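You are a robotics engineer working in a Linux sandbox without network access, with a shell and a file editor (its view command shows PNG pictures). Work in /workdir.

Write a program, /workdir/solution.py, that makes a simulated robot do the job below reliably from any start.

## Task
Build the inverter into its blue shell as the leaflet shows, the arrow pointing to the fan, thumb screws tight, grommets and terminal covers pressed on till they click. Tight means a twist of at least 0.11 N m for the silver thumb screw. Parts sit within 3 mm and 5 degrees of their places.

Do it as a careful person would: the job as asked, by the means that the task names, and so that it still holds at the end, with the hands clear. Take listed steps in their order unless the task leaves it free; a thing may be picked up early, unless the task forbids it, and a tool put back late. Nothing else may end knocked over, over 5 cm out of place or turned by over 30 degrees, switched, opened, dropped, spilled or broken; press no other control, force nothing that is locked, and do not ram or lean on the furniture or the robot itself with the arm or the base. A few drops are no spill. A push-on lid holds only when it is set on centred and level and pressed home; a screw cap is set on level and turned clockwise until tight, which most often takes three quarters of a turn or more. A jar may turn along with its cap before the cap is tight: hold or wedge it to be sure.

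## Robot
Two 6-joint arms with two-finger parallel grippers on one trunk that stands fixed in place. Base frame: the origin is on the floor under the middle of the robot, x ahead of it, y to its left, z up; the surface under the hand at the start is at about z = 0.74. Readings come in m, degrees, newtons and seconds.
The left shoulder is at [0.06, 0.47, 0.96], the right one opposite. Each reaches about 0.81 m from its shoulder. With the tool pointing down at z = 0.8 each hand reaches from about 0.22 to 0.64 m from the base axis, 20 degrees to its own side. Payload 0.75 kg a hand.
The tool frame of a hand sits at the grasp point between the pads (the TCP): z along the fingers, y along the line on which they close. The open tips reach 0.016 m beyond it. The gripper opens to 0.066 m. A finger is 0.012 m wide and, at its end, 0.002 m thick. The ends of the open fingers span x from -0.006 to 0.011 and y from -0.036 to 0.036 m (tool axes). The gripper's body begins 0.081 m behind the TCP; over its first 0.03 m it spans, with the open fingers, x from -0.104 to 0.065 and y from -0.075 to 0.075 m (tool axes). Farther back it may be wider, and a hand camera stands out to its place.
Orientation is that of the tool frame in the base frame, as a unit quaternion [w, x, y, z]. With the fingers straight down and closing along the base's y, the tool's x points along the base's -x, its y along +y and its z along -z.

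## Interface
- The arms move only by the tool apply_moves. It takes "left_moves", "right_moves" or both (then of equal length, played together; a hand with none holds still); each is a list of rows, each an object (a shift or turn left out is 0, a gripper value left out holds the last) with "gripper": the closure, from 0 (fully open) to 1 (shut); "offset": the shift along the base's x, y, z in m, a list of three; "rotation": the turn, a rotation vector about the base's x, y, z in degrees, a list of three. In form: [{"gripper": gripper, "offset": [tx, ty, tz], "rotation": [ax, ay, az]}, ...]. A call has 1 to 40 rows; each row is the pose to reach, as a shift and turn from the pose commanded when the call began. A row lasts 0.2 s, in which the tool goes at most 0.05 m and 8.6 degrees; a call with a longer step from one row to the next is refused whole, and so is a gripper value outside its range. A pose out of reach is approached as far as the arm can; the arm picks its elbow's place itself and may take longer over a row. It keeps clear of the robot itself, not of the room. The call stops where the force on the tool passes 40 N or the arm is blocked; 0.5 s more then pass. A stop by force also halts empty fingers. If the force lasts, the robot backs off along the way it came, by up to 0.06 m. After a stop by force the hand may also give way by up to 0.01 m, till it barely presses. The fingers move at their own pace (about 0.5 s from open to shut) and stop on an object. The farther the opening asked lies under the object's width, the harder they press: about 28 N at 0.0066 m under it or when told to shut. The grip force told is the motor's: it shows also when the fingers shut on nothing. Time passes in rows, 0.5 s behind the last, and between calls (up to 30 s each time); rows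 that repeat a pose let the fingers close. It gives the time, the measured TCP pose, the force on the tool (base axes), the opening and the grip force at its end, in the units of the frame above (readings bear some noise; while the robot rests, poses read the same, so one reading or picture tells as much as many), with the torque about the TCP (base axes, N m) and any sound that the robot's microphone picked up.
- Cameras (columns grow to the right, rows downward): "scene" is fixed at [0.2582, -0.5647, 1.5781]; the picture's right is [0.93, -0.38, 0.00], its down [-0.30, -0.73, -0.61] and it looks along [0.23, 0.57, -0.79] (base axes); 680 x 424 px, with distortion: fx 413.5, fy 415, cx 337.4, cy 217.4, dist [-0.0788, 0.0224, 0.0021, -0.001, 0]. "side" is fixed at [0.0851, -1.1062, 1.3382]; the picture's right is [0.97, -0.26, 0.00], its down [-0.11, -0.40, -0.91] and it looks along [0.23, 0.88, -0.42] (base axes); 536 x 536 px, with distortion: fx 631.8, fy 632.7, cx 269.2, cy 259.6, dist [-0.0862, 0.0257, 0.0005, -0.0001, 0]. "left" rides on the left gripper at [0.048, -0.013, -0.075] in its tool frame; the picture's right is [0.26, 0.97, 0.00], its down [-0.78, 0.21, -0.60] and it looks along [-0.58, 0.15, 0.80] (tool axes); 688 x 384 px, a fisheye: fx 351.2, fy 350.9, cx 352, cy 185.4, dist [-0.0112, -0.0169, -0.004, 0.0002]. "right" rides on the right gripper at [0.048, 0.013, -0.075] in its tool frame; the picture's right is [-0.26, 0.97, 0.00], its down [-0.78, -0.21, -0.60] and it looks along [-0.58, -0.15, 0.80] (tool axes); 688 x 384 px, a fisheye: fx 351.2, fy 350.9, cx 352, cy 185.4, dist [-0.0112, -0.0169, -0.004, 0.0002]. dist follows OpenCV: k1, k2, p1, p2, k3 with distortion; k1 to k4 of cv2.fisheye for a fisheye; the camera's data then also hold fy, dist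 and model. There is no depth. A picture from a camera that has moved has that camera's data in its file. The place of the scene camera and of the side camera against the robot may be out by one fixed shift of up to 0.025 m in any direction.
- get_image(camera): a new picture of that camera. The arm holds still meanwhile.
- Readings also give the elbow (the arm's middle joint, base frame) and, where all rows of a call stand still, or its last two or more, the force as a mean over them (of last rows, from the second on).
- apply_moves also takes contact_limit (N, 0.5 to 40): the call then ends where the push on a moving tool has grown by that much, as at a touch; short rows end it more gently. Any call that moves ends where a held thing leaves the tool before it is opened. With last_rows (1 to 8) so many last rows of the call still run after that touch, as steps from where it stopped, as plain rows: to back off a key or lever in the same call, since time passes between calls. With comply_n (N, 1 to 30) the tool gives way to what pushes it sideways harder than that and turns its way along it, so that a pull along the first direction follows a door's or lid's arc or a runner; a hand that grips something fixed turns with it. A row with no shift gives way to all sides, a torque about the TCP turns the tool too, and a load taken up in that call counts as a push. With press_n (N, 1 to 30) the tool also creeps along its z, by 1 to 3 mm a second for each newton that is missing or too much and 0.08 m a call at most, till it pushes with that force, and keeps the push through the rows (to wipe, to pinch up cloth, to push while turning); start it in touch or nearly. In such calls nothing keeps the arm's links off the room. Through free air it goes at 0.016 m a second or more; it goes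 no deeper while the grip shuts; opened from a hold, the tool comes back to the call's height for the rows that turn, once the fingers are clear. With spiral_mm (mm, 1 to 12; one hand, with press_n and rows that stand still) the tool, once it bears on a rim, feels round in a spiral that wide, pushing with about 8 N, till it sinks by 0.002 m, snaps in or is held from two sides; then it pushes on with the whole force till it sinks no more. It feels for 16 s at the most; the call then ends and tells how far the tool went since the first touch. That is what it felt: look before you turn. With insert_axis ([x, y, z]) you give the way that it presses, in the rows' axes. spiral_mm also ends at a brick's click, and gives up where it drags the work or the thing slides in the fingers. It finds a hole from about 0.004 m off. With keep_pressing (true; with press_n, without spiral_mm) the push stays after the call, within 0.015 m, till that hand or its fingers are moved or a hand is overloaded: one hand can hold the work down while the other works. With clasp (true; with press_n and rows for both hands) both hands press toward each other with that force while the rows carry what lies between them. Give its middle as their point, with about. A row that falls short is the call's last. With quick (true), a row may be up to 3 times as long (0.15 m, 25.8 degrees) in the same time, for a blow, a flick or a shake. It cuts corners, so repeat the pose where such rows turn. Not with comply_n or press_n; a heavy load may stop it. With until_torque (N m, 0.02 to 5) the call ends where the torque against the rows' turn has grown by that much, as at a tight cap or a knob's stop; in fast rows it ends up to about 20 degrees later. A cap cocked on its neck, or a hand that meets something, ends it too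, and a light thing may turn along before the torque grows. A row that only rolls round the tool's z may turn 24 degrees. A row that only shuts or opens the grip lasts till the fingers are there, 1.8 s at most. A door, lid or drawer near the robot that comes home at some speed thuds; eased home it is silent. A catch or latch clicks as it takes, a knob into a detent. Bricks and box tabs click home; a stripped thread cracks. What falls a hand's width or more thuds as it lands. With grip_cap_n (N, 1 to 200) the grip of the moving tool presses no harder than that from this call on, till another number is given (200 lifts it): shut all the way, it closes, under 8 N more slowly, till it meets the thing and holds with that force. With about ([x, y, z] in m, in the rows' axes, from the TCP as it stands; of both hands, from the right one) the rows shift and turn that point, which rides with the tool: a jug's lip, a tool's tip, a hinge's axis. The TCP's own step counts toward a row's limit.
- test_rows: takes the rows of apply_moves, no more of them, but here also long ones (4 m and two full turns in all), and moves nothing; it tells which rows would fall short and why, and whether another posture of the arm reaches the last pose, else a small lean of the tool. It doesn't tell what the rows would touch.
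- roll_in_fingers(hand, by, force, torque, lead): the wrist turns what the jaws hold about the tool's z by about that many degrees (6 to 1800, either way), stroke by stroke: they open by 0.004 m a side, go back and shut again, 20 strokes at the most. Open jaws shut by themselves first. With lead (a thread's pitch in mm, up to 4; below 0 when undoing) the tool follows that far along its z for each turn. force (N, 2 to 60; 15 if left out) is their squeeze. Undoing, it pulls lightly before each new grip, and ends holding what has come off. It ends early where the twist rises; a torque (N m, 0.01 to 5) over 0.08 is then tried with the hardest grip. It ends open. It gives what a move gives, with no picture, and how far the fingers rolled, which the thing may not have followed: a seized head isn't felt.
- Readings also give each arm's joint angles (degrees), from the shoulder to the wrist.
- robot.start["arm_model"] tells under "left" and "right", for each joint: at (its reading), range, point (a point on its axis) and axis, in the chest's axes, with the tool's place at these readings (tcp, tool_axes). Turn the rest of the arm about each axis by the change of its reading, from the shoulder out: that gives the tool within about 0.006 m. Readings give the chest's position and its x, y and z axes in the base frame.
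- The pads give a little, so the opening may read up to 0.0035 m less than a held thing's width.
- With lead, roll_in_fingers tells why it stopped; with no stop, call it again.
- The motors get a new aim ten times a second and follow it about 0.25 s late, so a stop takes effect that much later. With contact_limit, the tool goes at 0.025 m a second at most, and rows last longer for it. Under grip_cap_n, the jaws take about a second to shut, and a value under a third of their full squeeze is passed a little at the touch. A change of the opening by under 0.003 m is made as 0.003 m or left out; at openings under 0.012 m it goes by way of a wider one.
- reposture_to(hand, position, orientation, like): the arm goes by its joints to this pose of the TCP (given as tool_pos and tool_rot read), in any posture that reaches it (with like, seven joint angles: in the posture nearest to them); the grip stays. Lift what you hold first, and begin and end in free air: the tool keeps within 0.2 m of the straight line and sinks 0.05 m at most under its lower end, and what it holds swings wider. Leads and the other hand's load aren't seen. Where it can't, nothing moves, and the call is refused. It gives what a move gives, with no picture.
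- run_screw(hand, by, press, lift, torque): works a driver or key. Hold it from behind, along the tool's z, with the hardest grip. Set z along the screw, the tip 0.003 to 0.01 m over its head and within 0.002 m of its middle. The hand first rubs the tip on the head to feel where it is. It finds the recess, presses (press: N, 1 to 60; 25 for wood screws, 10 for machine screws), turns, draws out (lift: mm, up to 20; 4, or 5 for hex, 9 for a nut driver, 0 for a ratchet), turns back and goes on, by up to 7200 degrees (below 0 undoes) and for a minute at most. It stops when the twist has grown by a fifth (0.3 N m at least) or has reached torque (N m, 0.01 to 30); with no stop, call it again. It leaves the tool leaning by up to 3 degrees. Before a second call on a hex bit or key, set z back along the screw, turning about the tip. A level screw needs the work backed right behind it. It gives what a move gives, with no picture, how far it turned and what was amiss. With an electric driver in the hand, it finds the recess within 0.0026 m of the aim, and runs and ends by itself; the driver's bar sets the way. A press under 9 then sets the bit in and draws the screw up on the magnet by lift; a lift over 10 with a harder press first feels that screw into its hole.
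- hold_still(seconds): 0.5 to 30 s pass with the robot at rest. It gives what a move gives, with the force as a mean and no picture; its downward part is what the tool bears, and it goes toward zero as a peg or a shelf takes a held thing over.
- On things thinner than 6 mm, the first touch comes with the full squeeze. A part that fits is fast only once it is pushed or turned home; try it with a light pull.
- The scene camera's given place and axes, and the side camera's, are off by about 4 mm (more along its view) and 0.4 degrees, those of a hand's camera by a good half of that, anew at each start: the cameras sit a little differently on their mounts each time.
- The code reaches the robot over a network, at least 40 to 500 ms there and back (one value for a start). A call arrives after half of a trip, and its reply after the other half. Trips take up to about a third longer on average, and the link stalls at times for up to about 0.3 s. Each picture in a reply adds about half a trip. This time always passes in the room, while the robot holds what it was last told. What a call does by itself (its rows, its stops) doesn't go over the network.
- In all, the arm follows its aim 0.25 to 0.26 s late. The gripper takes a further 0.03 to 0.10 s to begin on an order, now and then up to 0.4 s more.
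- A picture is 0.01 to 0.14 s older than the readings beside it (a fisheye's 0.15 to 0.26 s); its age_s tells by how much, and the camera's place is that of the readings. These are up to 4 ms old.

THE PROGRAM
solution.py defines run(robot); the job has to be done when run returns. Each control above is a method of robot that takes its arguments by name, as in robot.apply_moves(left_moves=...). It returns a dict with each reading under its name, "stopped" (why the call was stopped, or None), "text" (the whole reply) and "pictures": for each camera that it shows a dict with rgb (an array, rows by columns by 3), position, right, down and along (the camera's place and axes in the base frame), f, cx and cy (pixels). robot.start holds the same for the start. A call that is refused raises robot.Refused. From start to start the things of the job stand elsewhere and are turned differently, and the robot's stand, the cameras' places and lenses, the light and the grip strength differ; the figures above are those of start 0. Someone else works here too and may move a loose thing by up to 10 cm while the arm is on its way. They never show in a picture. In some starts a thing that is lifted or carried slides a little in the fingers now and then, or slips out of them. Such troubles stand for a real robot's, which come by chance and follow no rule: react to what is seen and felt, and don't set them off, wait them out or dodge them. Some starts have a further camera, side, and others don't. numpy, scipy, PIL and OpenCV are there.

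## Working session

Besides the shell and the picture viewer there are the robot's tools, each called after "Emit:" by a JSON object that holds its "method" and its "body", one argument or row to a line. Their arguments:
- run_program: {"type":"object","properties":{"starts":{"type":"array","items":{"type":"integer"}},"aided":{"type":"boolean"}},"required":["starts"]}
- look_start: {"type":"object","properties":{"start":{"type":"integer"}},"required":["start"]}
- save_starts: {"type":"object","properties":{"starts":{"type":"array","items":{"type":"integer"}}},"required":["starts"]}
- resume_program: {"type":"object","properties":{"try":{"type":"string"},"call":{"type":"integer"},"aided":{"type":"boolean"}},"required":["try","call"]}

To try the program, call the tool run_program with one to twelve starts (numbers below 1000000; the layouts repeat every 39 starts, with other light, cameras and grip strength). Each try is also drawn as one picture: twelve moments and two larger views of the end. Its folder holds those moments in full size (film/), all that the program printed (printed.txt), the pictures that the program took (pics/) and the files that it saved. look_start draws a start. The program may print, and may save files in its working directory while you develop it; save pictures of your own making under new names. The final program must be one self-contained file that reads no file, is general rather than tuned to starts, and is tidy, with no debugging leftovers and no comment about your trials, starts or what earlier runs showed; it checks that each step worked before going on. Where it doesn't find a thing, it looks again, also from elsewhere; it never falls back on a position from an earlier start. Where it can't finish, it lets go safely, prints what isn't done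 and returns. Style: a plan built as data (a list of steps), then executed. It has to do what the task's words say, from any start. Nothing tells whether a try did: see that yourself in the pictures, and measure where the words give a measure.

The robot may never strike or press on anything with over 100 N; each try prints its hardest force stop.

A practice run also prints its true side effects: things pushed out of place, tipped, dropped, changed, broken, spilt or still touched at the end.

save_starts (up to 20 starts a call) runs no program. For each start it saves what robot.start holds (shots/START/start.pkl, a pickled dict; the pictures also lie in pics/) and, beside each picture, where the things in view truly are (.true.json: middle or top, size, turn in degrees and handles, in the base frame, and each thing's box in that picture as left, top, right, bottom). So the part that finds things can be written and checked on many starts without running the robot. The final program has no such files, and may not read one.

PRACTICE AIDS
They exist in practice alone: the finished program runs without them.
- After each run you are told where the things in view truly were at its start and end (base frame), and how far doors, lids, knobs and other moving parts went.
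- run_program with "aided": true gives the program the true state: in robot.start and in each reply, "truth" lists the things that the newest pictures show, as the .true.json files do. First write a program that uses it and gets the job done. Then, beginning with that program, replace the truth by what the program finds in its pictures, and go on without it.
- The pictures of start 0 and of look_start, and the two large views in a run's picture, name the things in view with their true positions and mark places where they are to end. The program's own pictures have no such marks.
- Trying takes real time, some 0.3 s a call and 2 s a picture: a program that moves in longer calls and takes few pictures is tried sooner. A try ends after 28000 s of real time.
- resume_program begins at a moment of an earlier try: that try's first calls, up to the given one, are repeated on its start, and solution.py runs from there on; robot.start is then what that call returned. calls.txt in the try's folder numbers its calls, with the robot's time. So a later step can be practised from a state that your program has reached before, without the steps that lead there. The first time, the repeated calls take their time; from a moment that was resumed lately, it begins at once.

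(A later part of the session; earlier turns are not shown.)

```bash
cd /workdir && cat src/a_geom.py src/d_fit.py src/j_find.py; cat lg.sh ed.py dry.py dr.sh; ls runs | tail -12
```

```text
import itertools
from collections import namedtuple
from contextlib import contextmanager, suppress
from dataclasses import dataclass, replace
from functools import cache, cached_property

import cv2
import numpy as np
from scipy.linalg import block_diag
from scipy.sparse import coo_matrix
from scipy.sparse.csgraph import dijkstra
from scipy.spatial import ConvexHull
from scipy.spatial.transform import Rotation

MM = 0.001
TABLE = 0.74
X, Y, Z = np.eye(3)


class Trouble(Exception):
    """Something went otherwise than planned."""


class Blind(Trouble):
    """No camera can get to see a spot."""


class Stopped(Trouble):
    """The robot broke off a move."""


# ---------------------------------------------------------------- poses (4 x 4 matrices)

def pose(p=(0, 0, 0), R=None):
    T = np.eye(4)
    T[:3, 3] = p
    if R is not None:
        T[:3, :3] = R
    return T


def shift(x=0.0, y=0.0, z=0.0):
    return pose((x, y, z))


def turn(axis, degrees):
    a = np.radians(degrees)
    K = skew(axis)
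    return pose(R=np.eye(3) + np.sin(a) * K + (1 - np.cos(a)) * K @ K)


def skew(v):
    return np.array([[0, -v[2], v[1]], [v[2], 0, -v[0]], [-v[1], v[0], 0]], float)


def inv(T):
    return pose(-T[:3, :3].T @ T[:3, 3], T[:3, :3].T)


def apply(T, points):
    return np.asarray(points, float) @ T[:3, :3].T + T[:3, 3]


def twist(T):
    """A pose as six numbers: its shift and its rotation vector (radians)."""
    return np.r_[T[:3, 3], cv2.Rodrigues(np.ascontiguousarray(T[:3, :3]))[0].ravel()]


def untwist(v):
    return pose(v[:3], cv2.Rodrigues(np.array(v[3:], float))[0])


def unit(v):
    return v / (np.linalg.norm(v, axis=-1, keepdims=True) + 1e-12)


def norm(v):
    return float(np.linalg.norm(v))


def angle_between(a, b):
    return float(np.degrees(np.arccos(np.clip(unit(a) @ unit(b), -1, 1))))


def gap_between(A, B):
    """How far apart two poses are, in metres and degrees."""
    v = twist(inv(A) @ B)
    return norm(v[:3]), np.degrees(norm(v[3:]))


def heading(v):
    return float(np.degrees(np.arctan2(v[1], v[0])))


def wrap(degrees):
    return (degrees + 180.0) % 360.0 - 180.0


def flat(x, y, yaw=0.0, z=TABLE):
    return shift(x, y, z) @ turn(Z, yaw)


def spins(T, count):
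    """The poses that look the same for a part with that many like sides about its z."""
    return np.array([T @ turn(Z, 360 * k / count) for k in range(count)])


def blend(A, B, t):
    """The pose a fraction t of the way from A to B."""
    return A @ untwist(t * twist(inv(A) @ B))


def adjoint(T):
    """Turns a twist in a frame into the same twist as seen from where that frame has the pose T."""
    return np.block([[T[:3, :3], skew(T[:3, 3]) @ T[:3, :3]], [np.zeros((3, 3)), T[:3, :3]]])


def doubt(mm, degrees):
    """A covariance of a twist from its spreads along and about the three axes."""
    return np.diag(np.r_[np.ones(3) * mm * MM, np.radians(np.ones(3) * degrees)] ** 2)


def carried(T, covariance):
    return adjoint(T) @ covariance @ adjoint(T).T


# ---------------------------------------------------------------- fitting a shape to a picture

Edges = namedtuple("Edges", "index points normals targets weights bold")
Fit = namedtuple("Fit", "T cover seen spread")


def find_edges(view, shape, seen_as, reach, hidden_by=()):
    """Search `reach` pixels to both sides of each visible edge sample for that edge in the picture.

    `seen_as` is the shape's pose in the camera's frame; `hidden_by` lists other (shape, pose) pairs there.
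    """
    eye = inv(seen_as)[:3, 3]
    index = shape.outline(eye)
    P = apply(seen_as, shape.samples[index, :3])
    uv = view.pixels(P)
    along = view.pixels(P + 0.1 * MM * shape.samples[index, 3:6] @ seen_as[:3, :3].T) - uv
    normals = unit(along[:, ::-1] * (1, -1))
    keep = (P[:, 2] > 0.01) & ((uv > 3) & (uv < view.size - 4)).all(axis=1)
    if keep.any():
        keep[keep] = view.sample(view.clear, uv[keep])[0] > 0
    for other, T in hidden_by:
        keep &= other.cast(inv(T)[:3, 3], unit(P) @ T[:3, :3])[0] > np.linalg.norm(P, axis=1) - MM
    index, uv, normals = index[keep], uv[keep], normals[keep]
    if not len(index):
        return Edges(index, np.zeros((0, 3)), normals, uv, np.zeros(0), np.zeros(0, bool))

    (far_a, a, face_a), (far_b, b, face_b) = (
        shape.cast(eye, view.rays(uv + side * normals) @ seen_as[:3, :3]) for side in (-1.5, 1.5))
    paint_a, paint_b = shape.paints[a], shape.paints[b]
    bold = paint_a != paint_b
    creased = (a >= 0) & ((face_a * face_b).sum(axis=1) < 0.85) & (reach <= 2)
    keep = bold | creased
    index, uv, normals, paint_a, paint_b, bold = (x[keep] for x in (index, uv, normals, paint_a, paint_b, bold))
    if not len(index):
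        return Edges(index, np.zeros((0, 3)), normals, uv, np.zeros(0), bold)

    steps = np.arange(-reach - 2, reach + 3)
    line = uv[:, None] + steps[:, None] * normals[:, None]
    faint = shape.paints[0] == "silver"
    colour = np.mean([view.sample(view.colour, line + k * normals[:, None, ::-1] * (1, -1)) for k in ((-2, 0, 2) if faint else (0,))], axis=0)
    clear = view.sample(view.clear, line) > 0
    change = np.linalg.norm(colour[:, 2:] - colour[:, :-2], axis=2)
    before, here, after = change[:, :-2], change[:, 1:-1], change[:, 2:]
    score = np.tanh((here - 1.5 * view.grain) / 0.05 if faint else here / 0.12)
    score *= (here >= before) & (here > after) & clear[:, :-4] & clear[:, 4:]
    if faint:
        outward = (np.int8(paint_b == "") - (paint_a == ""))[:, None]
        score *= 1 - 0.6 * np.abs(outward) * view.sample(view.shows("silver"), line[:, 2:-2] + 6 * (outward * normals)[:, None]) / 255
    for paint in set(paint_a[bold]) | set(paint_b[bold]):
        if paint:
            like = likeness(paint, colour)
            for own, other, inner, outer in ((paint_a, paint_b, like[:, :-4], like[:, 4:]), (paint_b, paint_a, like[:, 4:], like[:, :-4])):
                rows = bold & (own == paint)
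                score[rows] *= inner[rows]
                rows &= (other == "") & (paint not in ("silver", "any"))
                score[rows] *= 1 - 0.85 * outer[rows]
    best = (score * np.exp(-0.5 * (steps[2:-2] / (reach + 0.5)) ** 2)).argmax(axis=1)
    pick = np.arange(len(index)), best
    fine = 0.5 * (after[pick] - before[pick]) / np.maximum(2 * here[pick] - before[pick] - after[pick], 1e-6)
    targets = uv + (steps[2:-2][best] + np.clip(fine, -0.5, 0.5))[:, None] * normals
    weights = np.where(score[pick] > 0.12, score[pick], 0) * np.where(bold, 1.0, 0.3)
    return Edges(index, shape.samples[index, :3], normals, targets, weights, bold)


def edge_misfit(view, seen_as, edges):
    """How far each edge lies off in pixels, and how that changes with a twist of the shape."""
    P = apply(seen_as, edges.points)
    uv = view.pixels(P)
    pull = np.stack([((view.pixels(P + 1e-5 * axis) - uv) * edges.normals).sum(axis=1)
                     for axis in seen_as[:3, :3].T], axis=1) / 1e-5
    return ((edges.targets - uv) * edges.normals).sum(axis=1), np.c_[pull, np.cross(edges.points, pull)]


def fit_shape(view, shape, guess, spread, reaches=(14, 10, 6, 4, 2, 2), hidden_by=(), start=None):
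    """Fit a shape's pose (base frame) to a picture, given a guess and its covariance in the shape's frame."""
    to_camera = inv(view.T)
    hidden_by = [(other, to_camera @ T) for other, T in hidden_by]
    expected = to_camera @ guess
    seen_as = expected if start is None else to_camera @ start
    prior = information = np.linalg.inv(spread)
    cover = seen = 0
    for reach in reaches:
        edges = find_edges(view, shape, seen_as, reach, hidden_by)
        seen = int(edges.bold.sum())
        if (edges.weights > 0).sum() < 6:
            return Fit(view.T @ seen_as, 0.0, seen, spread)
        for scale in (max(0.5, reach / 2), max(0.5, reach / 4), max(0.5, reach / 6)):
            miss, J = edge_misfit(view, seen_as, edges)
            w = edges.weights / (1 + (miss / scale) ** 2) ** 2 / (1 + scale ** 2)
            information = prior + J.T @ (w[:, None] * J)
            step = np.linalg.solve(information, J.T @ (w * miss) - prior @ twist(inv(expected) @ seen_as))
            seen_as = seen_as @ untwist(step)
        cover = float(((np.abs(miss) < max(1.0, reach / 3)) & (edges.weights > 0) & edges.bold).sum()) / max(seen, 1)
    return Fit(view.T @ seen_as, cover, seen, np.linalg.inv(information))


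# ---------------------------------------------------------------- finding things in pictures

Match = namedtuple("Match", "score gain T rest")
TELLING = ("yellow", "red", "copper", "brass")


class Chart:
    """A grid on a level of the base frame, onto which pictures are laid as if seen from above."""

    def __init__(self, centre, half, step):
        self.step = step
        x, y = (c + step * np.arange(-round(h / step), round(h / step) + 1) for c, h in zip(centre, np.ones(2) * half))
        self.points = np.stack([*np.meshgrid(x, y, indexing="ij"), np.full((len(x), len(y)), centre[2])], -1).astype(np.float32)

    def cells(self, points):
        return (points[..., :2] - self.points[0, 0, :2]) / self.step

    def lay(self, view, hidden=(), rim=3 * MM):
        """Where the grid falls in a picture, and what each cell is worth: less from afar, nothing where a `hidden` shape covers or shades it."""
        eye = view.T[:3, 3]
        uv = view.project(self.points)
        height = eye[2] - self.points[0, 0, 2]
        covered = np.zeros(uv.shape[:2], np.uint8)
        for shape, T in hidden:
            for solid in shape.solids:
                corners = apply(T, solid.corners)
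                rays = np.vstack([corners, corners * (1, 1, 0) + TABLE * Z]) - eye
                shadow = self.cells(eye - rays * height / np.minimum(rays[:, 2:], -0.03))
                cv2.fillConvexPoly(covered, cv2.convexHull(shadow[:, ::-1].round().astype(np.int32)), 1)
        covered = cv2.dilate(covered, np.ones((2 * round(rim / self.step) + 1,) * 2))
        worth = view.sample(view.clear, uv) * (1 - covered) * (height ** 2 / ((self.points - eye) ** 2).sum(axis=-1)) ** 2
        return uv, np.float32(worth)

    def blur(self, image, width):
        return cv2.GaussianBlur(image, (0, 0), width / self.step)

    def share(self, views, paint, hidden=()):
        """How much of each cell has a paint, over all pictures."""
        total = weight = np.float32(0)
        for view in views:
            uv, worth = self.lay(view, hidden)
            if worth.max() > 0.05:
                total, weight = total + worth * view.sample(view.shows(paint), uv) / 255, weight + worth
        return total / (weight + 0.05) + np.zeros(self.points.shape[:2], np.float32)

    def peaks(self, image, apart, count):
        """The places of the highest values."""
        image, found = image.copy(), []
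        for _ in range(count):
            i, j = np.unravel_index(image.argmax(), image.shape)
            if image[i, j] > 0.05:
                found.append(self.points[i, j].astype(float))
                cv2.circle(image, (int(j), int(i)), round(apart / self.step), 0, -1)
        return found


def evidence(view, paint, uv):
    """For (1) or against (-1) a paint at some pixels. Bare bench speaks against it most."""
    like, bench = (view.sample(view.shows(p), uv) / np.float32(255) for p in (paint, "bench"))
    return like - (1 - like) * (0.25 + 0.75 * bench)


def match(views, shape, rests, at, hidden=()):
    """The resting pose near a point in which a shape best explains the best few pictures, or None."""
    step = float(np.clip(shape.radius / 18, 0.8 * MM, 5 * MM))
    margin = round((0.45 * shape.radius + 4 * MM) / step)
    chart = Chart(at, 1.25 * shape.radius + margin * step, step)
    inner = (slice(margin, -margin),) * 2
    laid = [(view, *chart.lay(view, hidden, 0)) for view in views if norm(view.T[:3, 3] - at) < 0.45]
    laid = [(view.T[:3, 3], worth, {p: worth * evidence(view, p, uv) for p in set(shape.paints) - {"", "any"}})
            for view, uv, worth in sorted(laid, key=lambda one: -one[2][inner].sum())[:3]]
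    points, best = chart.points[inner], None
    for rest in rests if laid else ():
        for T in spins(np.eye(4), rest.turns):
            T = shift(at[0], at[1], TABLE) @ T @ rest.T
            T[:2, 3] += at[:2] - apply(T, shape.middle)[:2]
            gain, most = 0, 0
            for eye, worth, votes in laid:
                solid = shape.cast(apply(inv(T), eye), unit(points.reshape(-1, 3) - eye) @ T[:3, :3])[1]
                paints = shape.paints[solid].reshape(points.shape[:2])
                stencils = {p: np.float32(paints == p) * (3 if p in TELLING and p != shape.paints[0] else 1) for p in votes}
                own = sum(cv2.matchTemplate(votes[p], stencils[p], cv2.TM_CCORR) for p in votes)
                gain = gain + (own + 3 * cv2.dilate(own, np.ones((2 * round(1.6 * MM / step) + 1,) * 2))) / 4
                most = most + cv2.matchTemplate(worth + np.float32(0.05), sum(stencils.values()), cv2.TM_CCORR)
            i, j = np.unravel_index(gain.argmax(), gain.shape)
            if best is None or gain[i, j] * step ** 2 > best.gain:
                best = Match(gain[i, j] / most[i, j], gain[i, j] * step ** 2, shift((i - margin) * step, (j - margin) * step) @ T, rest)
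    return best


def without_lines(image, length):
    """An image less the straight streaks in it that are at least so many cells long."""
    streaks, half = 0, length // 2
    for angle in np.radians(np.arange(0, 180, 12)):
        end = np.round(half * np.array([np.cos(angle), np.sin(angle)])).astype(int)
        line = cv2.line(np.zeros((2 * half + 1,) * 2, np.uint8), (half - end).tolist(), (half + end).tolist(), 1)
        streaks = np.maximum(streaks, cv2.morphologyEx(image, cv2.MORPH_OPEN, line))
    return image - streaks


def search(views, kind, centre, half, hidden=(), count=1):
    """The best matches for a kind of thing within an area, the best first."""
    size, found = kind.shape.radius, []
    chart = Chart(np.r_[centre[:2], TABLE + apply(kind.rests[0].T, kind.shape.middle)[2]], half, np.clip(size / 8, 1.5 * MM, 6 * MM))
    share = chart.blur(chart.share(views, kind.shape.paints[0], hidden), size / 8)
    if kind.small:
        share = without_lines(share, round(3.5 * size / chart.step))
    share = chart.blur(cv2.morphologyEx(share, cv2.MORPH_OPEN, np.ones((1 + round(7 * MM / chart.step),) * 2)), size / 3)
    matches = [match(views, kind.shape, kind.rests, spot, hidden) for spot in chart.peaks(share, 1.2 * size, count + 1 + 3 * (size < 0.04))]
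    for one in sorted(filter(None, matches), key=lambda m: -m.gain * max(m.score, 0)):
        if all(norm((one.T - other.T)[:2, 3]) > 0.9 * size for other in found):
            found.append(one)
    return found


def largest_patch(mask):
    count, labels, stats, _ = cv2.connectedComponentsWithStats(np.uint8(mask))
    return labels == 1 + stats[1:, cv2.CC_STAT_AREA].argmax() if count > 1 else None


def find_bounds(views):
    """Where the bench ends, as a flat shape of what lies round it, and where the leaflet stands; each with its pose."""
    chart = Chart((0.52, 0, TABLE), (0.38, 0.75), 4 * MM)
    top = largest_patch(cv2.morphologyEx(np.uint8(chart.share(views, "bench") > 0.5), cv2.MORPH_OPEN, np.ones((4, 4))))
    if top is None:
        raise Trouble("the bench is not to be seen")
    x, y = (np.where(top, chart.points[..., k], np.nan) / MM for k in (0, 1))
    near = np.percentile(np.nanmin(x[:, top.any(axis=0)], axis=0), 25)
    rows = y[top.any(axis=1)][3:90]
    right, left = np.percentile(np.nanmin(rows, axis=1), 8), np.percentile(np.nanmax(rows, axis=1), 85)
    bounds = [(Shape([box(*sides, (-1, 0), "any") for sides in (
        ((0, near), (-900, 900)), ((0, 1000), (-900, right)), ((0, 1000), (left, 900)))], 20.0), shift(z=TABLE))]
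    paper = (chart.share(views, "paper", bounds) > 0.4) & (chart.points[..., 0] > near * MM + 0.3)
    paper = largest_patch(cv2.morphologyEx(np.uint8(paper), cv2.MORPH_CLOSE, np.ones((5, 5))))
    if paper is not None and paper.sum() > 100:
        corners = cv2.approxPolyDP(cv2.convexHull(chart.points[paper][:, :2].copy()), 0.012, True)[:, 0]
        sides = [(a, b) for a, b in zip(corners, np.roll(corners, -1, axis=0)) if abs(wrap(heading(b - a) + 90)) < 30]
        for a, b in sorted(sides, key=lambda side: -norm(side[1] - side[0]))[:1]:
            bounds.append((leaflet(), flat(*(a + b) / 2, heading(b - a) + 90)))
    return bounds
#!/bin/bash
# lg.sh RUN [from-pattern] [n]: compact log
grep -v "^ o\|^ s \|CHECKP\|plan$\|  match\|  fit\|  search\|inspect" runs/$1*/log.txt | awk -v p="${2:-surveyed}" '$0~p{f=1} f' | sed -E 's/ +/ /g; s/\[ /[/g; s/\. / /g; s/\.\]/]/g; s/ cpu=[0-9]+//; s/ q \[.*//; s/ < (carry_out|run|<module>).*//; s/: the force on the tool.*one//; s/\.0 t/ t/g' | cut -c1-${W:-200} | head -${3:-200}
def sub(f,a,b,n=1):
    f='/workdir/src/'+f+'.py' if '/' not in f and '.' not in f else f
    s=open(f).read(); assert a in s,(f,a); assert n!=1 or s.count(a)==1,(f,a,s.count(a)); open(f,'w').write(s.replace(a,b))
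def cut(f,a,b,new):
    f='/workdir/src/'+f+'.py' if '/' not in f and '.' not in f else f
    s=open(f).read(); i=s.index(a); j=s.index(b,i+1) if b else len(s); open(f,'w').write(s[:i]+new+s[j:])
from lay import *
import copy
rng=np.random.default_rng(0)
def make(s):
    class R: start=start_of(s)
    cell=Cell(R); L,(dx,dy)=layout(s)
    for k,T in L:
        t=cell.add(k); rest=k.rests[0]
        if k is SCREW: T=T@turn(Z,90) if abs(T[2,0])>.5 else T
        if k is GROMMET and s==17 and T[2,3]<.752: T=flat(T[0,3],T[1,3],30)@k.rests[1].T; rest=k.rests[1]
        t.lie(T,rest,1,1)
    cell.bounds=[(Shape([box(*sd,(-1,0),'any') for sd in (((0,(.235+dx)*1e3),(-900,900)),((0,1000),(-900,(dy-.49)*1e3)),((0,1000),((dy+.53)*1e3,900)))],20.),shift(z=TABLE)),(leaflet(),flat(.70+dx,dy,0))]
    while min(Floor(cell.bounds[1:]).clearance(t.shape,t.pose[None])[0] for t in cell.things)<.02: cell.bounds[1]=(cell.bounds[1][0],shift(x=.01)@cell.bounds[1][1])
    f=Floor(cell.scenery()+cell.bounds); r=np.random.default_rng(s)
    P=np.array([flat(.42+dx+.08*a,-.1+dy+.08*b)@RED_COVER.rests[0].T for a,b in r.normal(size=(200,2))]); T=P[np.flatnonzero(f.clearance(RED_COVER.shape,P)>.015)[0]]
    cell.add(RED_COVER).lie(T,RED_COVER.rests[0],1,1); cell.one(LOWER).seat=np.eye(4)
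    return cell
LOG=[]; PICS=[]
def snap(cell,txt): PICS.append(draw([(t.shape,t.pose) for t in cell.things]+cell.bounds[1:],txt,280))
def eff(leg,T): return float(reach_costs(CELL,[leg.grasp],T[None])[0,CELL.arms.index(leg.arm),0])
def shift_part(cell,leg):
    LOG.append(f"[{leg.thing.name.split()[-1][:3]}{leg.arm.side[0].upper()}{'' if leg.grasp.width else '*'}>{'strip' if leg.site.host is not cell.bench else '%.2f,%.2f'%tuple(leg.place[:2,3])}{'/%.0f'%heading(leg.place[:3,0]) if leg.thing.kind is LOWER else ''} {eff(leg,leg.pick):.1f},{eff(leg,leg.place):.1f}]")
    leg.thing.lie(leg.place,leg.site.rest,1,1)
    if leg.thing.kind is LOWER: snap(cell,'lift')
def slide(cell,leg):
    LOG.append(f"<drag{leg.arm.side[0].upper()} {leg.place[0,3]:.2f},{leg.place[1,3]:.2f}/{heading(leg.place[:3,0]):.0f} {eff(leg,leg.pick):.1f},{eff(leg,leg.place):.1f}>"); leg.thing.lie(leg.place,leg.site.rest,1,1); snap(cell,'drag')
def pick(cell,leg): pass
import dev; dev.shift_part,dev.slide,dev.pick=shift_part,slide,pick
def dry(s):
    global CELL
    t0=time.time(); CELL=cell=make(s); LOG.clear(); PICS.clear(); snap(cell,str(s)); st=Stances(cell); steps=list(PLAN); worst=0
    try:
        while steps:
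            step=steps[0]
            stand_case(cell,st,steps); leg=fetch(cell,step); T=leg.site.host.pose@leg.place
            a,b=eff(leg,leg.pick),eff(leg,T); worst=max(worst,a,b)
            LOG.append(f"{step.kind.name[:3] if not step.kind is SCREW else 'scr'}{leg.arm.side[0].upper()}{steepness(leg.grasp) or ''}"+(f":{a:.1f},{b:.1f}" if max(a,b)>1 else ''))
            th=leg.thing; th.put(leg.site.host,leg.place,doubt(1,1)); th.rest=None
            th.seat=min(free_seats(cell,step),key=lambda S:norm((cell.one(LOWER).pose@S-T)[:3,3]))
            if not free_seats(cell,step): steps.pop(0)
    except Trouble as e:
        LOG.append('TROUBLE '+str(e)); snap(cell,str(e)); cv2.imwrite(f'v/fail{s}.png',PICS[-1])
        parts=loose(cell,step.kind); case=cell.one(LOWER); r=Relay(cell,parts,[Site(case.pose@q,np.inf,case,step.entry,None) for q in free_seats(cell,step)],step.steepest)
        c0=np.minimum.reduceat(r.cost.min(axis=2),r.first); [r.vet(a,b) for a,b in np.argwhere(np.isfinite(r.cost).any(axis=1))]; c1=np.minimum.reduceat(r.cost.min(axis=2),r.first)
        LOG.append('\n   '+' | '.join(f'{x.T[0,3]:.3f},{x.T[1,3]:.3f} ax{heading(x.T[:3,2]):.0f} {a.round(1)}{b.round(1)}' for x,a,b in zip(r.sites,c0,c1))+f' held {Relay(cell,parts,resting_sites(cell,parts)).holds(True).min(axis=1)}')
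    print(s,f'N={len(st.poses)} {time.time()-t0:.0f}s worst={worst:.1f}',' '.join(LOG),flush=True)
    snap(cell,'end'); P=PICS[:11]+PICS[11:][-1:]; P+=[P[0]*0]*(-len(P)%4); cv2.imwrite(f'v/dry{s}.png',np.vstack([np.hstack(P[i:i+4]) for i in range(0,len(P),4)]))
if __name__=='__main__':
    for s in sys.argv[1:]: dry(int(s))
#!/bin/bash
# dr.sh starts...
cd /workdir; echo "$@" | tr ' ' '\n' | xargs -P2 -n3 python dry.py > v/a.txt 2>&1
sed -E 's/ [0-9]\.[0-9],[0-9]\.[0-9]([]>])/\1/g; s/\[scr.>strip\] scr/S/g; s/>0\.[0-9]+,-?0\.[0-9]+//g; s/N=[0-9]+ //; s/there is no way to bring//' v/a.txt | cut -c1-330
029_start3
029_start9
030_start27
030_start3
030_start9
031_start3
032_start2
032_start27
032_start3
032_start6
032_start9
033_start9
```

```bash
cd /workdir && for r in 032_start2 032_start27 032_start3 032_start6 032_start9; do echo $r $(grep "^==" runs/$r/log.txt | tail -1 | cut -c1-50) $(ls runs/$r/o*.pkl | wc -l) $(stat -c %y runs/$r/o001.pkl | cut -c12-19) $(stat -c %y runs/$r/log.txt | cut -c12-19); done; du -sh runs; df -h /workdir | tail -1; free -m; nproc; cat src/c_view.py | sed -n 1,124p
```

```text
032_start2 == t=1711 c=1014 cpu=115 end 186 04:28:28 04:50:23
032_start27 == t=1054 c=579 cpu=89 end 150 04:28:28 04:41:54
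032_start3 == t=1528 c=800 cpu=143 end 273 04:28:27 04:46:00
032_start6 == t=1575 c=885 cpu=137 end 246 04:28:28 04:48:18
032_start9 == t=1024 c=462 cpu=89 end 198 04:28:36 04:39:39
5.4G	runs
/dev/vda        252G  7.2G   74G   9% /
               total        used        free      shared  buff/cache   available
Mem:            3984         329        3706          13         145        3655
Swap:              0           0           0
2


# ---------------------------------------------------------------- pictures

class View:
    """A picture with its lens; `T` is the camera's pose in the base frame. `greys` gathers what grey looks like to that camera."""

    def __init__(self, picture, greys=None):
        self.rgb = picture["rgb"]
        self.some = self.rgb[2::6, 2::6].reshape(-1, 3) + np.float32(1)
        self.greys = [] if greys is None else greys
        if len(self.greys) < 12:
            self.greys.append(unit(self.grey(np.array([0.95, 1.0, 1.02]), 0.14)))
        self.f = np.array([picture["f"], picture.get("fy", picture["f"])])
        self.c = np.array([picture["cx"], picture["cy"]])
        self.dist = np.array(picture.get("dist", np.zeros(5)), float)
        self.fisheye = picture.get("model") == "fisheye"
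        self.size = np.array(self.rgb.shape[1::-1])
        axes = np.c_[picture["right"], picture["down"], picture["along"]]
        self.T = pose(picture["position"], Rotation.from_matrix(axes).as_matrix())
        self.clear, self.paints = np.ones(self.rgb.shape[:2], np.uint8), {}

    def pixels(self, P):
        """Where points given in the camera's frame fall in the picture."""
        k = self.dist
        if self.fisheye:
            r = np.hypot(P[..., 0], P[..., 1]) + 1e-12
            t = np.arctan2(r, P[..., 2])
            u = np.minimum(t, 1.25) ** 2
            bent = t * (1 + u * (k[0] + u * (k[1] + u * (k[2] + u * k[3]))))
            return P[..., :2] * (bent / r)[..., None] * self.f + self.c
        x, y = np.moveaxis(P[..., :2] / np.maximum(P[..., 2:], 1e-3), -1, 0)
        u = np.minimum(x * x + y * y, 1.5)
        g = 1 + u * (k[0] + u * (k[1] + u * k[4]))
        bent = np.stack([x * g + 2 * k[2] * x * y + k[3] * (u + 2 * x * x),
                         y * g + 2 * k[3] * x * y + k[2] * (u + 2 * y * y)], -1)
        return bent * self.f + self.c

    def rays(self, uv):
        """Unit rays in the camera's frame through pixels."""
        K = np.array([[self.f[0], 0, self.c[0]], [0, self.f[1], self.c[1]], [0, 0, 1]])
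        undo = cv2.fisheye.undistortPoints if self.fisheye else cv2.undistortPoints
        xy = undo(np.array(uv, float).reshape(-1, 1, 2), K, self.dist).reshape(-1, 2)
        return unit(np.c_[xy, np.ones(len(xy))])

    def project(self, points):
        return self.pixels(apply(inv(self.T), points))

    def on_level(self, uv, z):
        """Where the rays through pixels meet the level z."""
        rays = self.rays(uv) @ self.T[:3, :3].T
        return self.T[:3, 3] + rays * ((z - self.T[2, 3]) / np.minimum(rays[:, 2:], -1e-3))

    def sample(self, image, uv):
        uv = np.asarray(uv, np.float32)
        uv = uv if uv.ndim == 3 else uv[None]
        return cv2.remap(image, uv[..., 0], uv[..., 1], cv2.INTER_LINEAR)

    def grey(self, cast, tolerance):
        """The colours of the brighter pixels that are grey under a colour cast."""
        some = self.some / cast
        bright = some.mean(axis=1)
        grey = (np.ptp(some, axis=1) < tolerance * bright) & (bright > max(70, 0.5 * np.percentile(bright, 85)))
        return np.vstack([self.some[grey], np.tile(160 * cast, (40, 1))])

    @cached_property
    def colour(self):
        """The picture, smoothed and scaled so that the grey bench is about (1, 1, 1)."""
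        cast = np.median(np.vstack(self.greys), axis=0) * np.sqrt(3)
        return cv2.GaussianBlur(self.rgb.astype(np.float32), (0, 0), 0.7) / np.float32(cast * np.median(self.grey(cast, 0.08) / cast))

    @cached_property
    def light(self):
        return np.log(self.colour.mean(axis=2) + 0.05)

    @cached_property
    def grain(self):
        """By how much the colour of a plain surface changes over two pixels."""
        return np.percentile(np.linalg.norm(self.colour[::5, 2:] - self.colour[::5, :-2], axis=2), 45)

    def shows(self, paint):
        """How well each pixel suits a paint. Bare metal differs from the bench only in its fine glints."""
        if paint not in self.paints:
            like = likeness(paint, self.colour)
            if paint == "silver":
                fine = cv2.GaussianBlur(self.light, (0, 0), 0.6)
                glints = cv2.GaussianBlur(np.abs(fine - cv2.GaussianBlur(fine, (0, 0), 1.6)), (0, 0), 1.2)
                apart = cv2.erode(np.uint8(cv2.GaussianBlur(like * (self.light > -1.05), (0, 0), 1.5) > 0.6) * self.clear, np.ones((7, 7)))
                like = cv2.morphologyEx(np.clip(glints / np.median(glints) / 1.3 - 1.35, 0, 1) * apart, cv2.MORPH_CLOSE, np.ones((5, 5)))
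            self.paints[paint] = np.uint8(255 * like)
        return self.paints[paint]


# Each paint: its hue (degrees) and how far that may be off, its range of saturation, its range of brightness.
PAINTS = {
    "blue": (221, 12, (0.42, 1.0), (0.12, 9.0)),
    "yellow": (52, 13, (0.35, 1.0), (0.55, 9.0)),
    "brass": (42, 12, (0.2, 1.0), (0.15, 9.0)),
    "wood": (30, 8, (0.32, 1.0), (0.15, 9.0)),
    "red": (356, 12, (0.50, 1.0), (0.30, 9.0)),
    "pink": (342, 14, (0.17, 0.62), (0.65, 9.0)),
    "green": (140, 32, (0.28, 1.0), (0.10, 9.0)),
    "pale": (66, 26, (0.08, 0.30), (0.75, 9.0)),
    "silver": (0, 180, (0.0, 0.30), (0.15, 9.0)),
    "white": (0, 180, (0.0, 0.20), (1.05, 9.0)),
    "copper": (26, 8, (0.40, 1.0), (0.3, 9.0)),
    "black": (0, 180, (0.0, 0.42), (0.0, 0.52)),
    "bench": (0, 180, (0.0, 0.11), (0.5, 1.45)),
    "paper": (0, 180, (0.0, 0.22), (1.3, 9.0)),
    "any": (0, 180, (0.0, 1.0), (0.0, 9.0)),
}


def likeness(paint, colour):
    """How well colours (last axis) suit a paint, from 0 to 1."""
    hue, spread, saturation, brightness = PAINTS[paint]
    h, s, v = np.moveaxis(cv2.cvtColor(np.ascontiguousarray(colour, np.float32), cv2.COLOR_RGB2HSV), -1, 0)

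    def ramp(x):
        return np.clip(0.5 + x, 0, 1)

    return (ramp((1.5 * spread - np.abs(wrap(h - hue))) / spread)
            * ramp((s - saturation[0]) / (0.5 * saturation[0]) if saturation[0] else 1) * ramp((saturation[1] - s) / 0.15 if saturation[1] < 1 else 1)
            * ramp((v - brightness[0]) / (0.5 * brightness[0]) if brightness[0] else 1) * ramp((brightness[1] - v) / 0.3))
```

```bash
cd /workdir && cat see.py; grep -n "liner" runs/032_start9/log.txt | cut -c1-200 | head -40
```

```text
"""see.py RUN n n n ... [z=scale] [c=x0,y0,x1,y1] [b] -> v/see.png"""
from dev import *
a=sys.argv[2:]; opt=dict(x.split('=') for x in a if '=' in x); z=float(opt.get('z',1)); ims=[]; run=sys.argv[1]
for x in a:
    if ':' in x: run,x=x.split(':')
    if not x.isdigit(): continue
    v=ob(run,int(x)); im=drawn(v,z,'b' in a)
    if 'c' in opt: x0,y0,x1,y1=[int(float(c)*z) for c in opt['c'].split(',')]; im=np.ascontiguousarray(im[y0:y1,x0:x1])
    cv2.putText(im,f'{v.n} {v.note[:24]}',(4,14),0,.45,(255,255,255),1); ims.append(im)
k=max(1,min(len(ims),1500//ims[0].shape[1])); ims+=[ims[0]*0]*(-len(ims)%k); cv2.imwrite('v/see.png',np.vstack([np.hstack(ims[i:i+k]) for i in range(0,len(ims),k)]))
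23:  search liner 0.79/12779@0.421,0.250
24:  match liner 0.79
39: o19 l board:0.48/1.1 liner:0.80/0.7 stand:1.00/0.3 | 
67: o24 r low:0.83/1.0 strip:0.67/1.6 board:0.71/2.9 liner:0.97/2.9 stand:0.95/3.1 pad:0.72/3.2 | 
68: o25 l low:0.92/1.8 strip:0.97/2.6 liner:0.71/2.0 stand:1.00/1.7 | 
113:== t=210 c=83 cpu=36 surveyed low[414. -32. 770.] y-90 t0 up[ 304. -334.  761.] y96 t0 liner[431. 243. 759.] y90 t0 board[301. 280. 765.] y-87 t0 fan[ 473. -250.  770.] y180 t3 out[ 474. -319.  77
115: o38 r low:0.93/1.9 strip:1.00/2.6 board:0.56/3.5 liner:0.84/3.1 scr2:0.75/2.6 gro2:0.96/3.1 | 
118: o39 r low:0.90/0.4 strip:0.97/0.4 board:0.73/1.2 liner:0.41/1.1 stand:0.88/1.1 scr2:0.70/0.3 | 
141: o47 l gro3:0.81/1.5 low:0.88/1.4 strip:0.79/1.6 liner:0.92/1.2 gro2:0.96/1.6 | gro1:0.35(23)
145: o49 l gro3:0.79/0.9 low:0.86/0.4 strip:0.89/0.4 liner:0.83/0.5 gro0:0.70/0.7 gro2:0.96/0.3 | 
148: o50 l gro3:0.48/0.0 board:0.31/1.3 liner:0.82/1.3 stand:0.81/1.3 | 
149: o51 l gro3:0.56/0.0 liner:0.86/0.2 stand:0.92/0.2 | board:0.17(129)
152: o52 l gro3:0.65/0.0 low:0.45/0.7 liner:0.82/0.4 stand:0.92/0.5 | board:0.17(133)
155: o53 l low:0.89/1.5 strip:0.77/1.4 board:0.37/1.4 liner:0.66/2.4 stand:0.78/2.6 | 
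158: o54 l low:0.84/1.4 strip:0.79/0.3 liner:0.61/0.2 | board:0.25(340) stand:0.27(15)
185:== t=375 c=163 cpu=52 take liner[431. 243. 759.] y90 t0 left tilt 15 w 0.8 q [ 27.1  26.3 114.6  23.2  36.2 -81.7]
186: o63 l liner:0.66/1.7 low:0.67/1.3 stand:0.90/1.7 pad:0.81/1.8 | board:0.09(201)
187: o64 l liner:0.80/0.5 low:0.74/0.7 stand:0.79/0.5 pad:0.88/0.5 | board:0.11(155)
189:  shut 0.0 [-0.3  0.2  0.2  0.1  0.1 -0.1] liner[431. 243. 759.] y90 t0 true[425. 245. 758.] y-90.0 t0
190: o65 l liner:0.89/1.1 strip:0.91/1.2 stand:0.94/0.7 pad:0.88/0.6 gro3:0.92/1.5 | board:0.12(189)
192:== t=397 c=172 cpu=53 bring liner to seat [414.1 -31.9 743.1] q [ 52.3  57.1  54.4  15.1  62.5 -43.7]
193: o66 l liner:0.75/0.1 low:0.96/1.1 strip:0.93/1.4 scr2:0.68/1.6 gro1:0.96/1.5 | 
194: o67 l liner:0.77/0.1 low:0.99/0.4 strip:1.00/0.4 scr2:0.63/0.6 | 
196: o68 l liner:0.82/0.5 low:0.98/0.1 strip:1.00/0.1 scr2:0.75/0.1 | 
199: o69 l liner:0.55/2.3 low:0.99/0.1 strip:0.98/0.2 scr2:0.63/0.2 | gro1:0.55(22)
201: o70 l liner:0.91/2.6 low:0.99/0.2 strip:1.00/0.2 scr2:0.59/0.3 | 
203: o71 l liner:0.91/0.2 low:0.98/0.1 strip:0.99/0.2 scr2:0.60/0.3 | 
206: o72 l low:0.99/0.2 strip:0.98/0.2 scr2:0.63/0.3 | liner:0.27(108)
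207:   TROUBLE ('the liner has left the fingers',) @ check_load < look < sink < insert < lay_liner < carry_out < run
209:== t=440 c=194 cpu=56 seek liner
211:  search liner 
213:  search liner 
232:  search liner 
233:   TROUBLE ('the liner is nowhere to be seen',) @ seek < carry_out < run < <module> < _run_code < _run_module_as_main
235:== t=539 c=239 cpu=62 seek liner
237:  search liner 
239:  search liner 
258:  search liner 
259:   TROUBLE ('the liner is nowhere to be seen',) @ seek < carry_out < run < <module> < _run_code < _run_module_as_main
261:== t=636 c=284 cpu=67 seek liner
```

```bash
cd /workdir && python see.py 032_start9 65 69 71 72 b && sed -n 185,207p runs/032_start9/log.txt | cut -c1-180
```

```text
== t=375 c=163 cpu=52 take liner[431. 243. 759.] y90 t0 left tilt 15 w 0.8 q [ 27.1  26.3 114.6  23.2  36.2 -81.7]
 o63 l liner:0.66/1.7 low:0.67/1.3 stand:0.90/1.7 pad:0.81/1.8 | board:0.09(201)
 o64 l liner:0.80/0.5 low:0.74/0.7 stand:0.79/0.5 pad:0.88/0.5 | board:0.11(155)
 s n=0 left=0.70 [-0.3  0.7 -0.2 -0.   0.  -0.3]
  shut 0.0 [-0.3  0.2  0.2  0.1  0.1 -0.1] liner[431. 243. 759.] y90 t0 true[425. 245. 758.] y-90.0 t0
 o65 l liner:0.89/1.1 strip:0.91/1.2 stand:0.94/0.7 pad:0.88/0.6 gro3:0.92/1.5 | board:0.12(189)
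  inhand 0.0 [ 0.2  0.2 -1.3  0.6  0.2 -0. ]
== t=397 c=172 cpu=53 bring liner to seat [414.1 -31.9 743.1] q [ 52.3  57.1  54.4  15.1  62.5 -43.7]
 o66 l liner:0.75/0.1 low:0.96/1.1 strip:0.93/1.4 scr2:0.68/1.6 gro1:0.96/1.5 | 
 o67 l liner:0.77/0.1 low:0.99/0.4 strip:1.00/0.4 scr2:0.63/0.6 | 
 s n=2 left=0.57 [-0.6 -0.7  2.2  0.1  0.3 -0.2]
 o68 l liner:0.82/0.5 low:0.98/0.1 strip:1.00/0.1 scr2:0.75/0.1 | 
 s n=0 left=0.98 [-1.1 -0.7  1.9  0.4  0.9 -0.8]
  entered 0.008 [ 0.3  0.8  4.6  0.7  0.5 -0.7] F [ 0.  -0.2 -1. ] gap 0.0
 o69 l liner:0.55/2.3 low:0.99/0.1 strip:0.98/0.2 scr2:0.63/0.2 | gro1:0.55(22)
  sunk False [-0.5 -1.   3.7 -1.   0.   0.5] F [ 2.2 -3.8 -0.7] gap 0.0
 o70 l liner:0.91/2.6 low:0.99/0.2 strip:1.00/0.2 scr2:0.59/0.3 | 
 s n=2 left=0.77 [-0.8 -0.3  3.4 -0.3 -0.1 -0.2]
 o71 l liner:0.91/0.2 low:0.98/0.1 strip:0.99/0.2 scr2:0.60/0.3 | 
 s n=0 left=0.69 [-0.8 -0.4  3.3 -0.5 -0.1 -0.2]
  entered 0.008 [ 0.2  0.7  7.4 -0.2 -0.6 -0.2] F [-5.9  8.4 -0.1] gap 0.0
 o72 l low:0.99/0.2 strip:0.98/0.2 scr2:0.63/0.3 | liner:0.27(108)
   TROUBLE ('the liner has left the fingers',) @ check_load < look < sink < insert < lay_liner < carry_out < run
```

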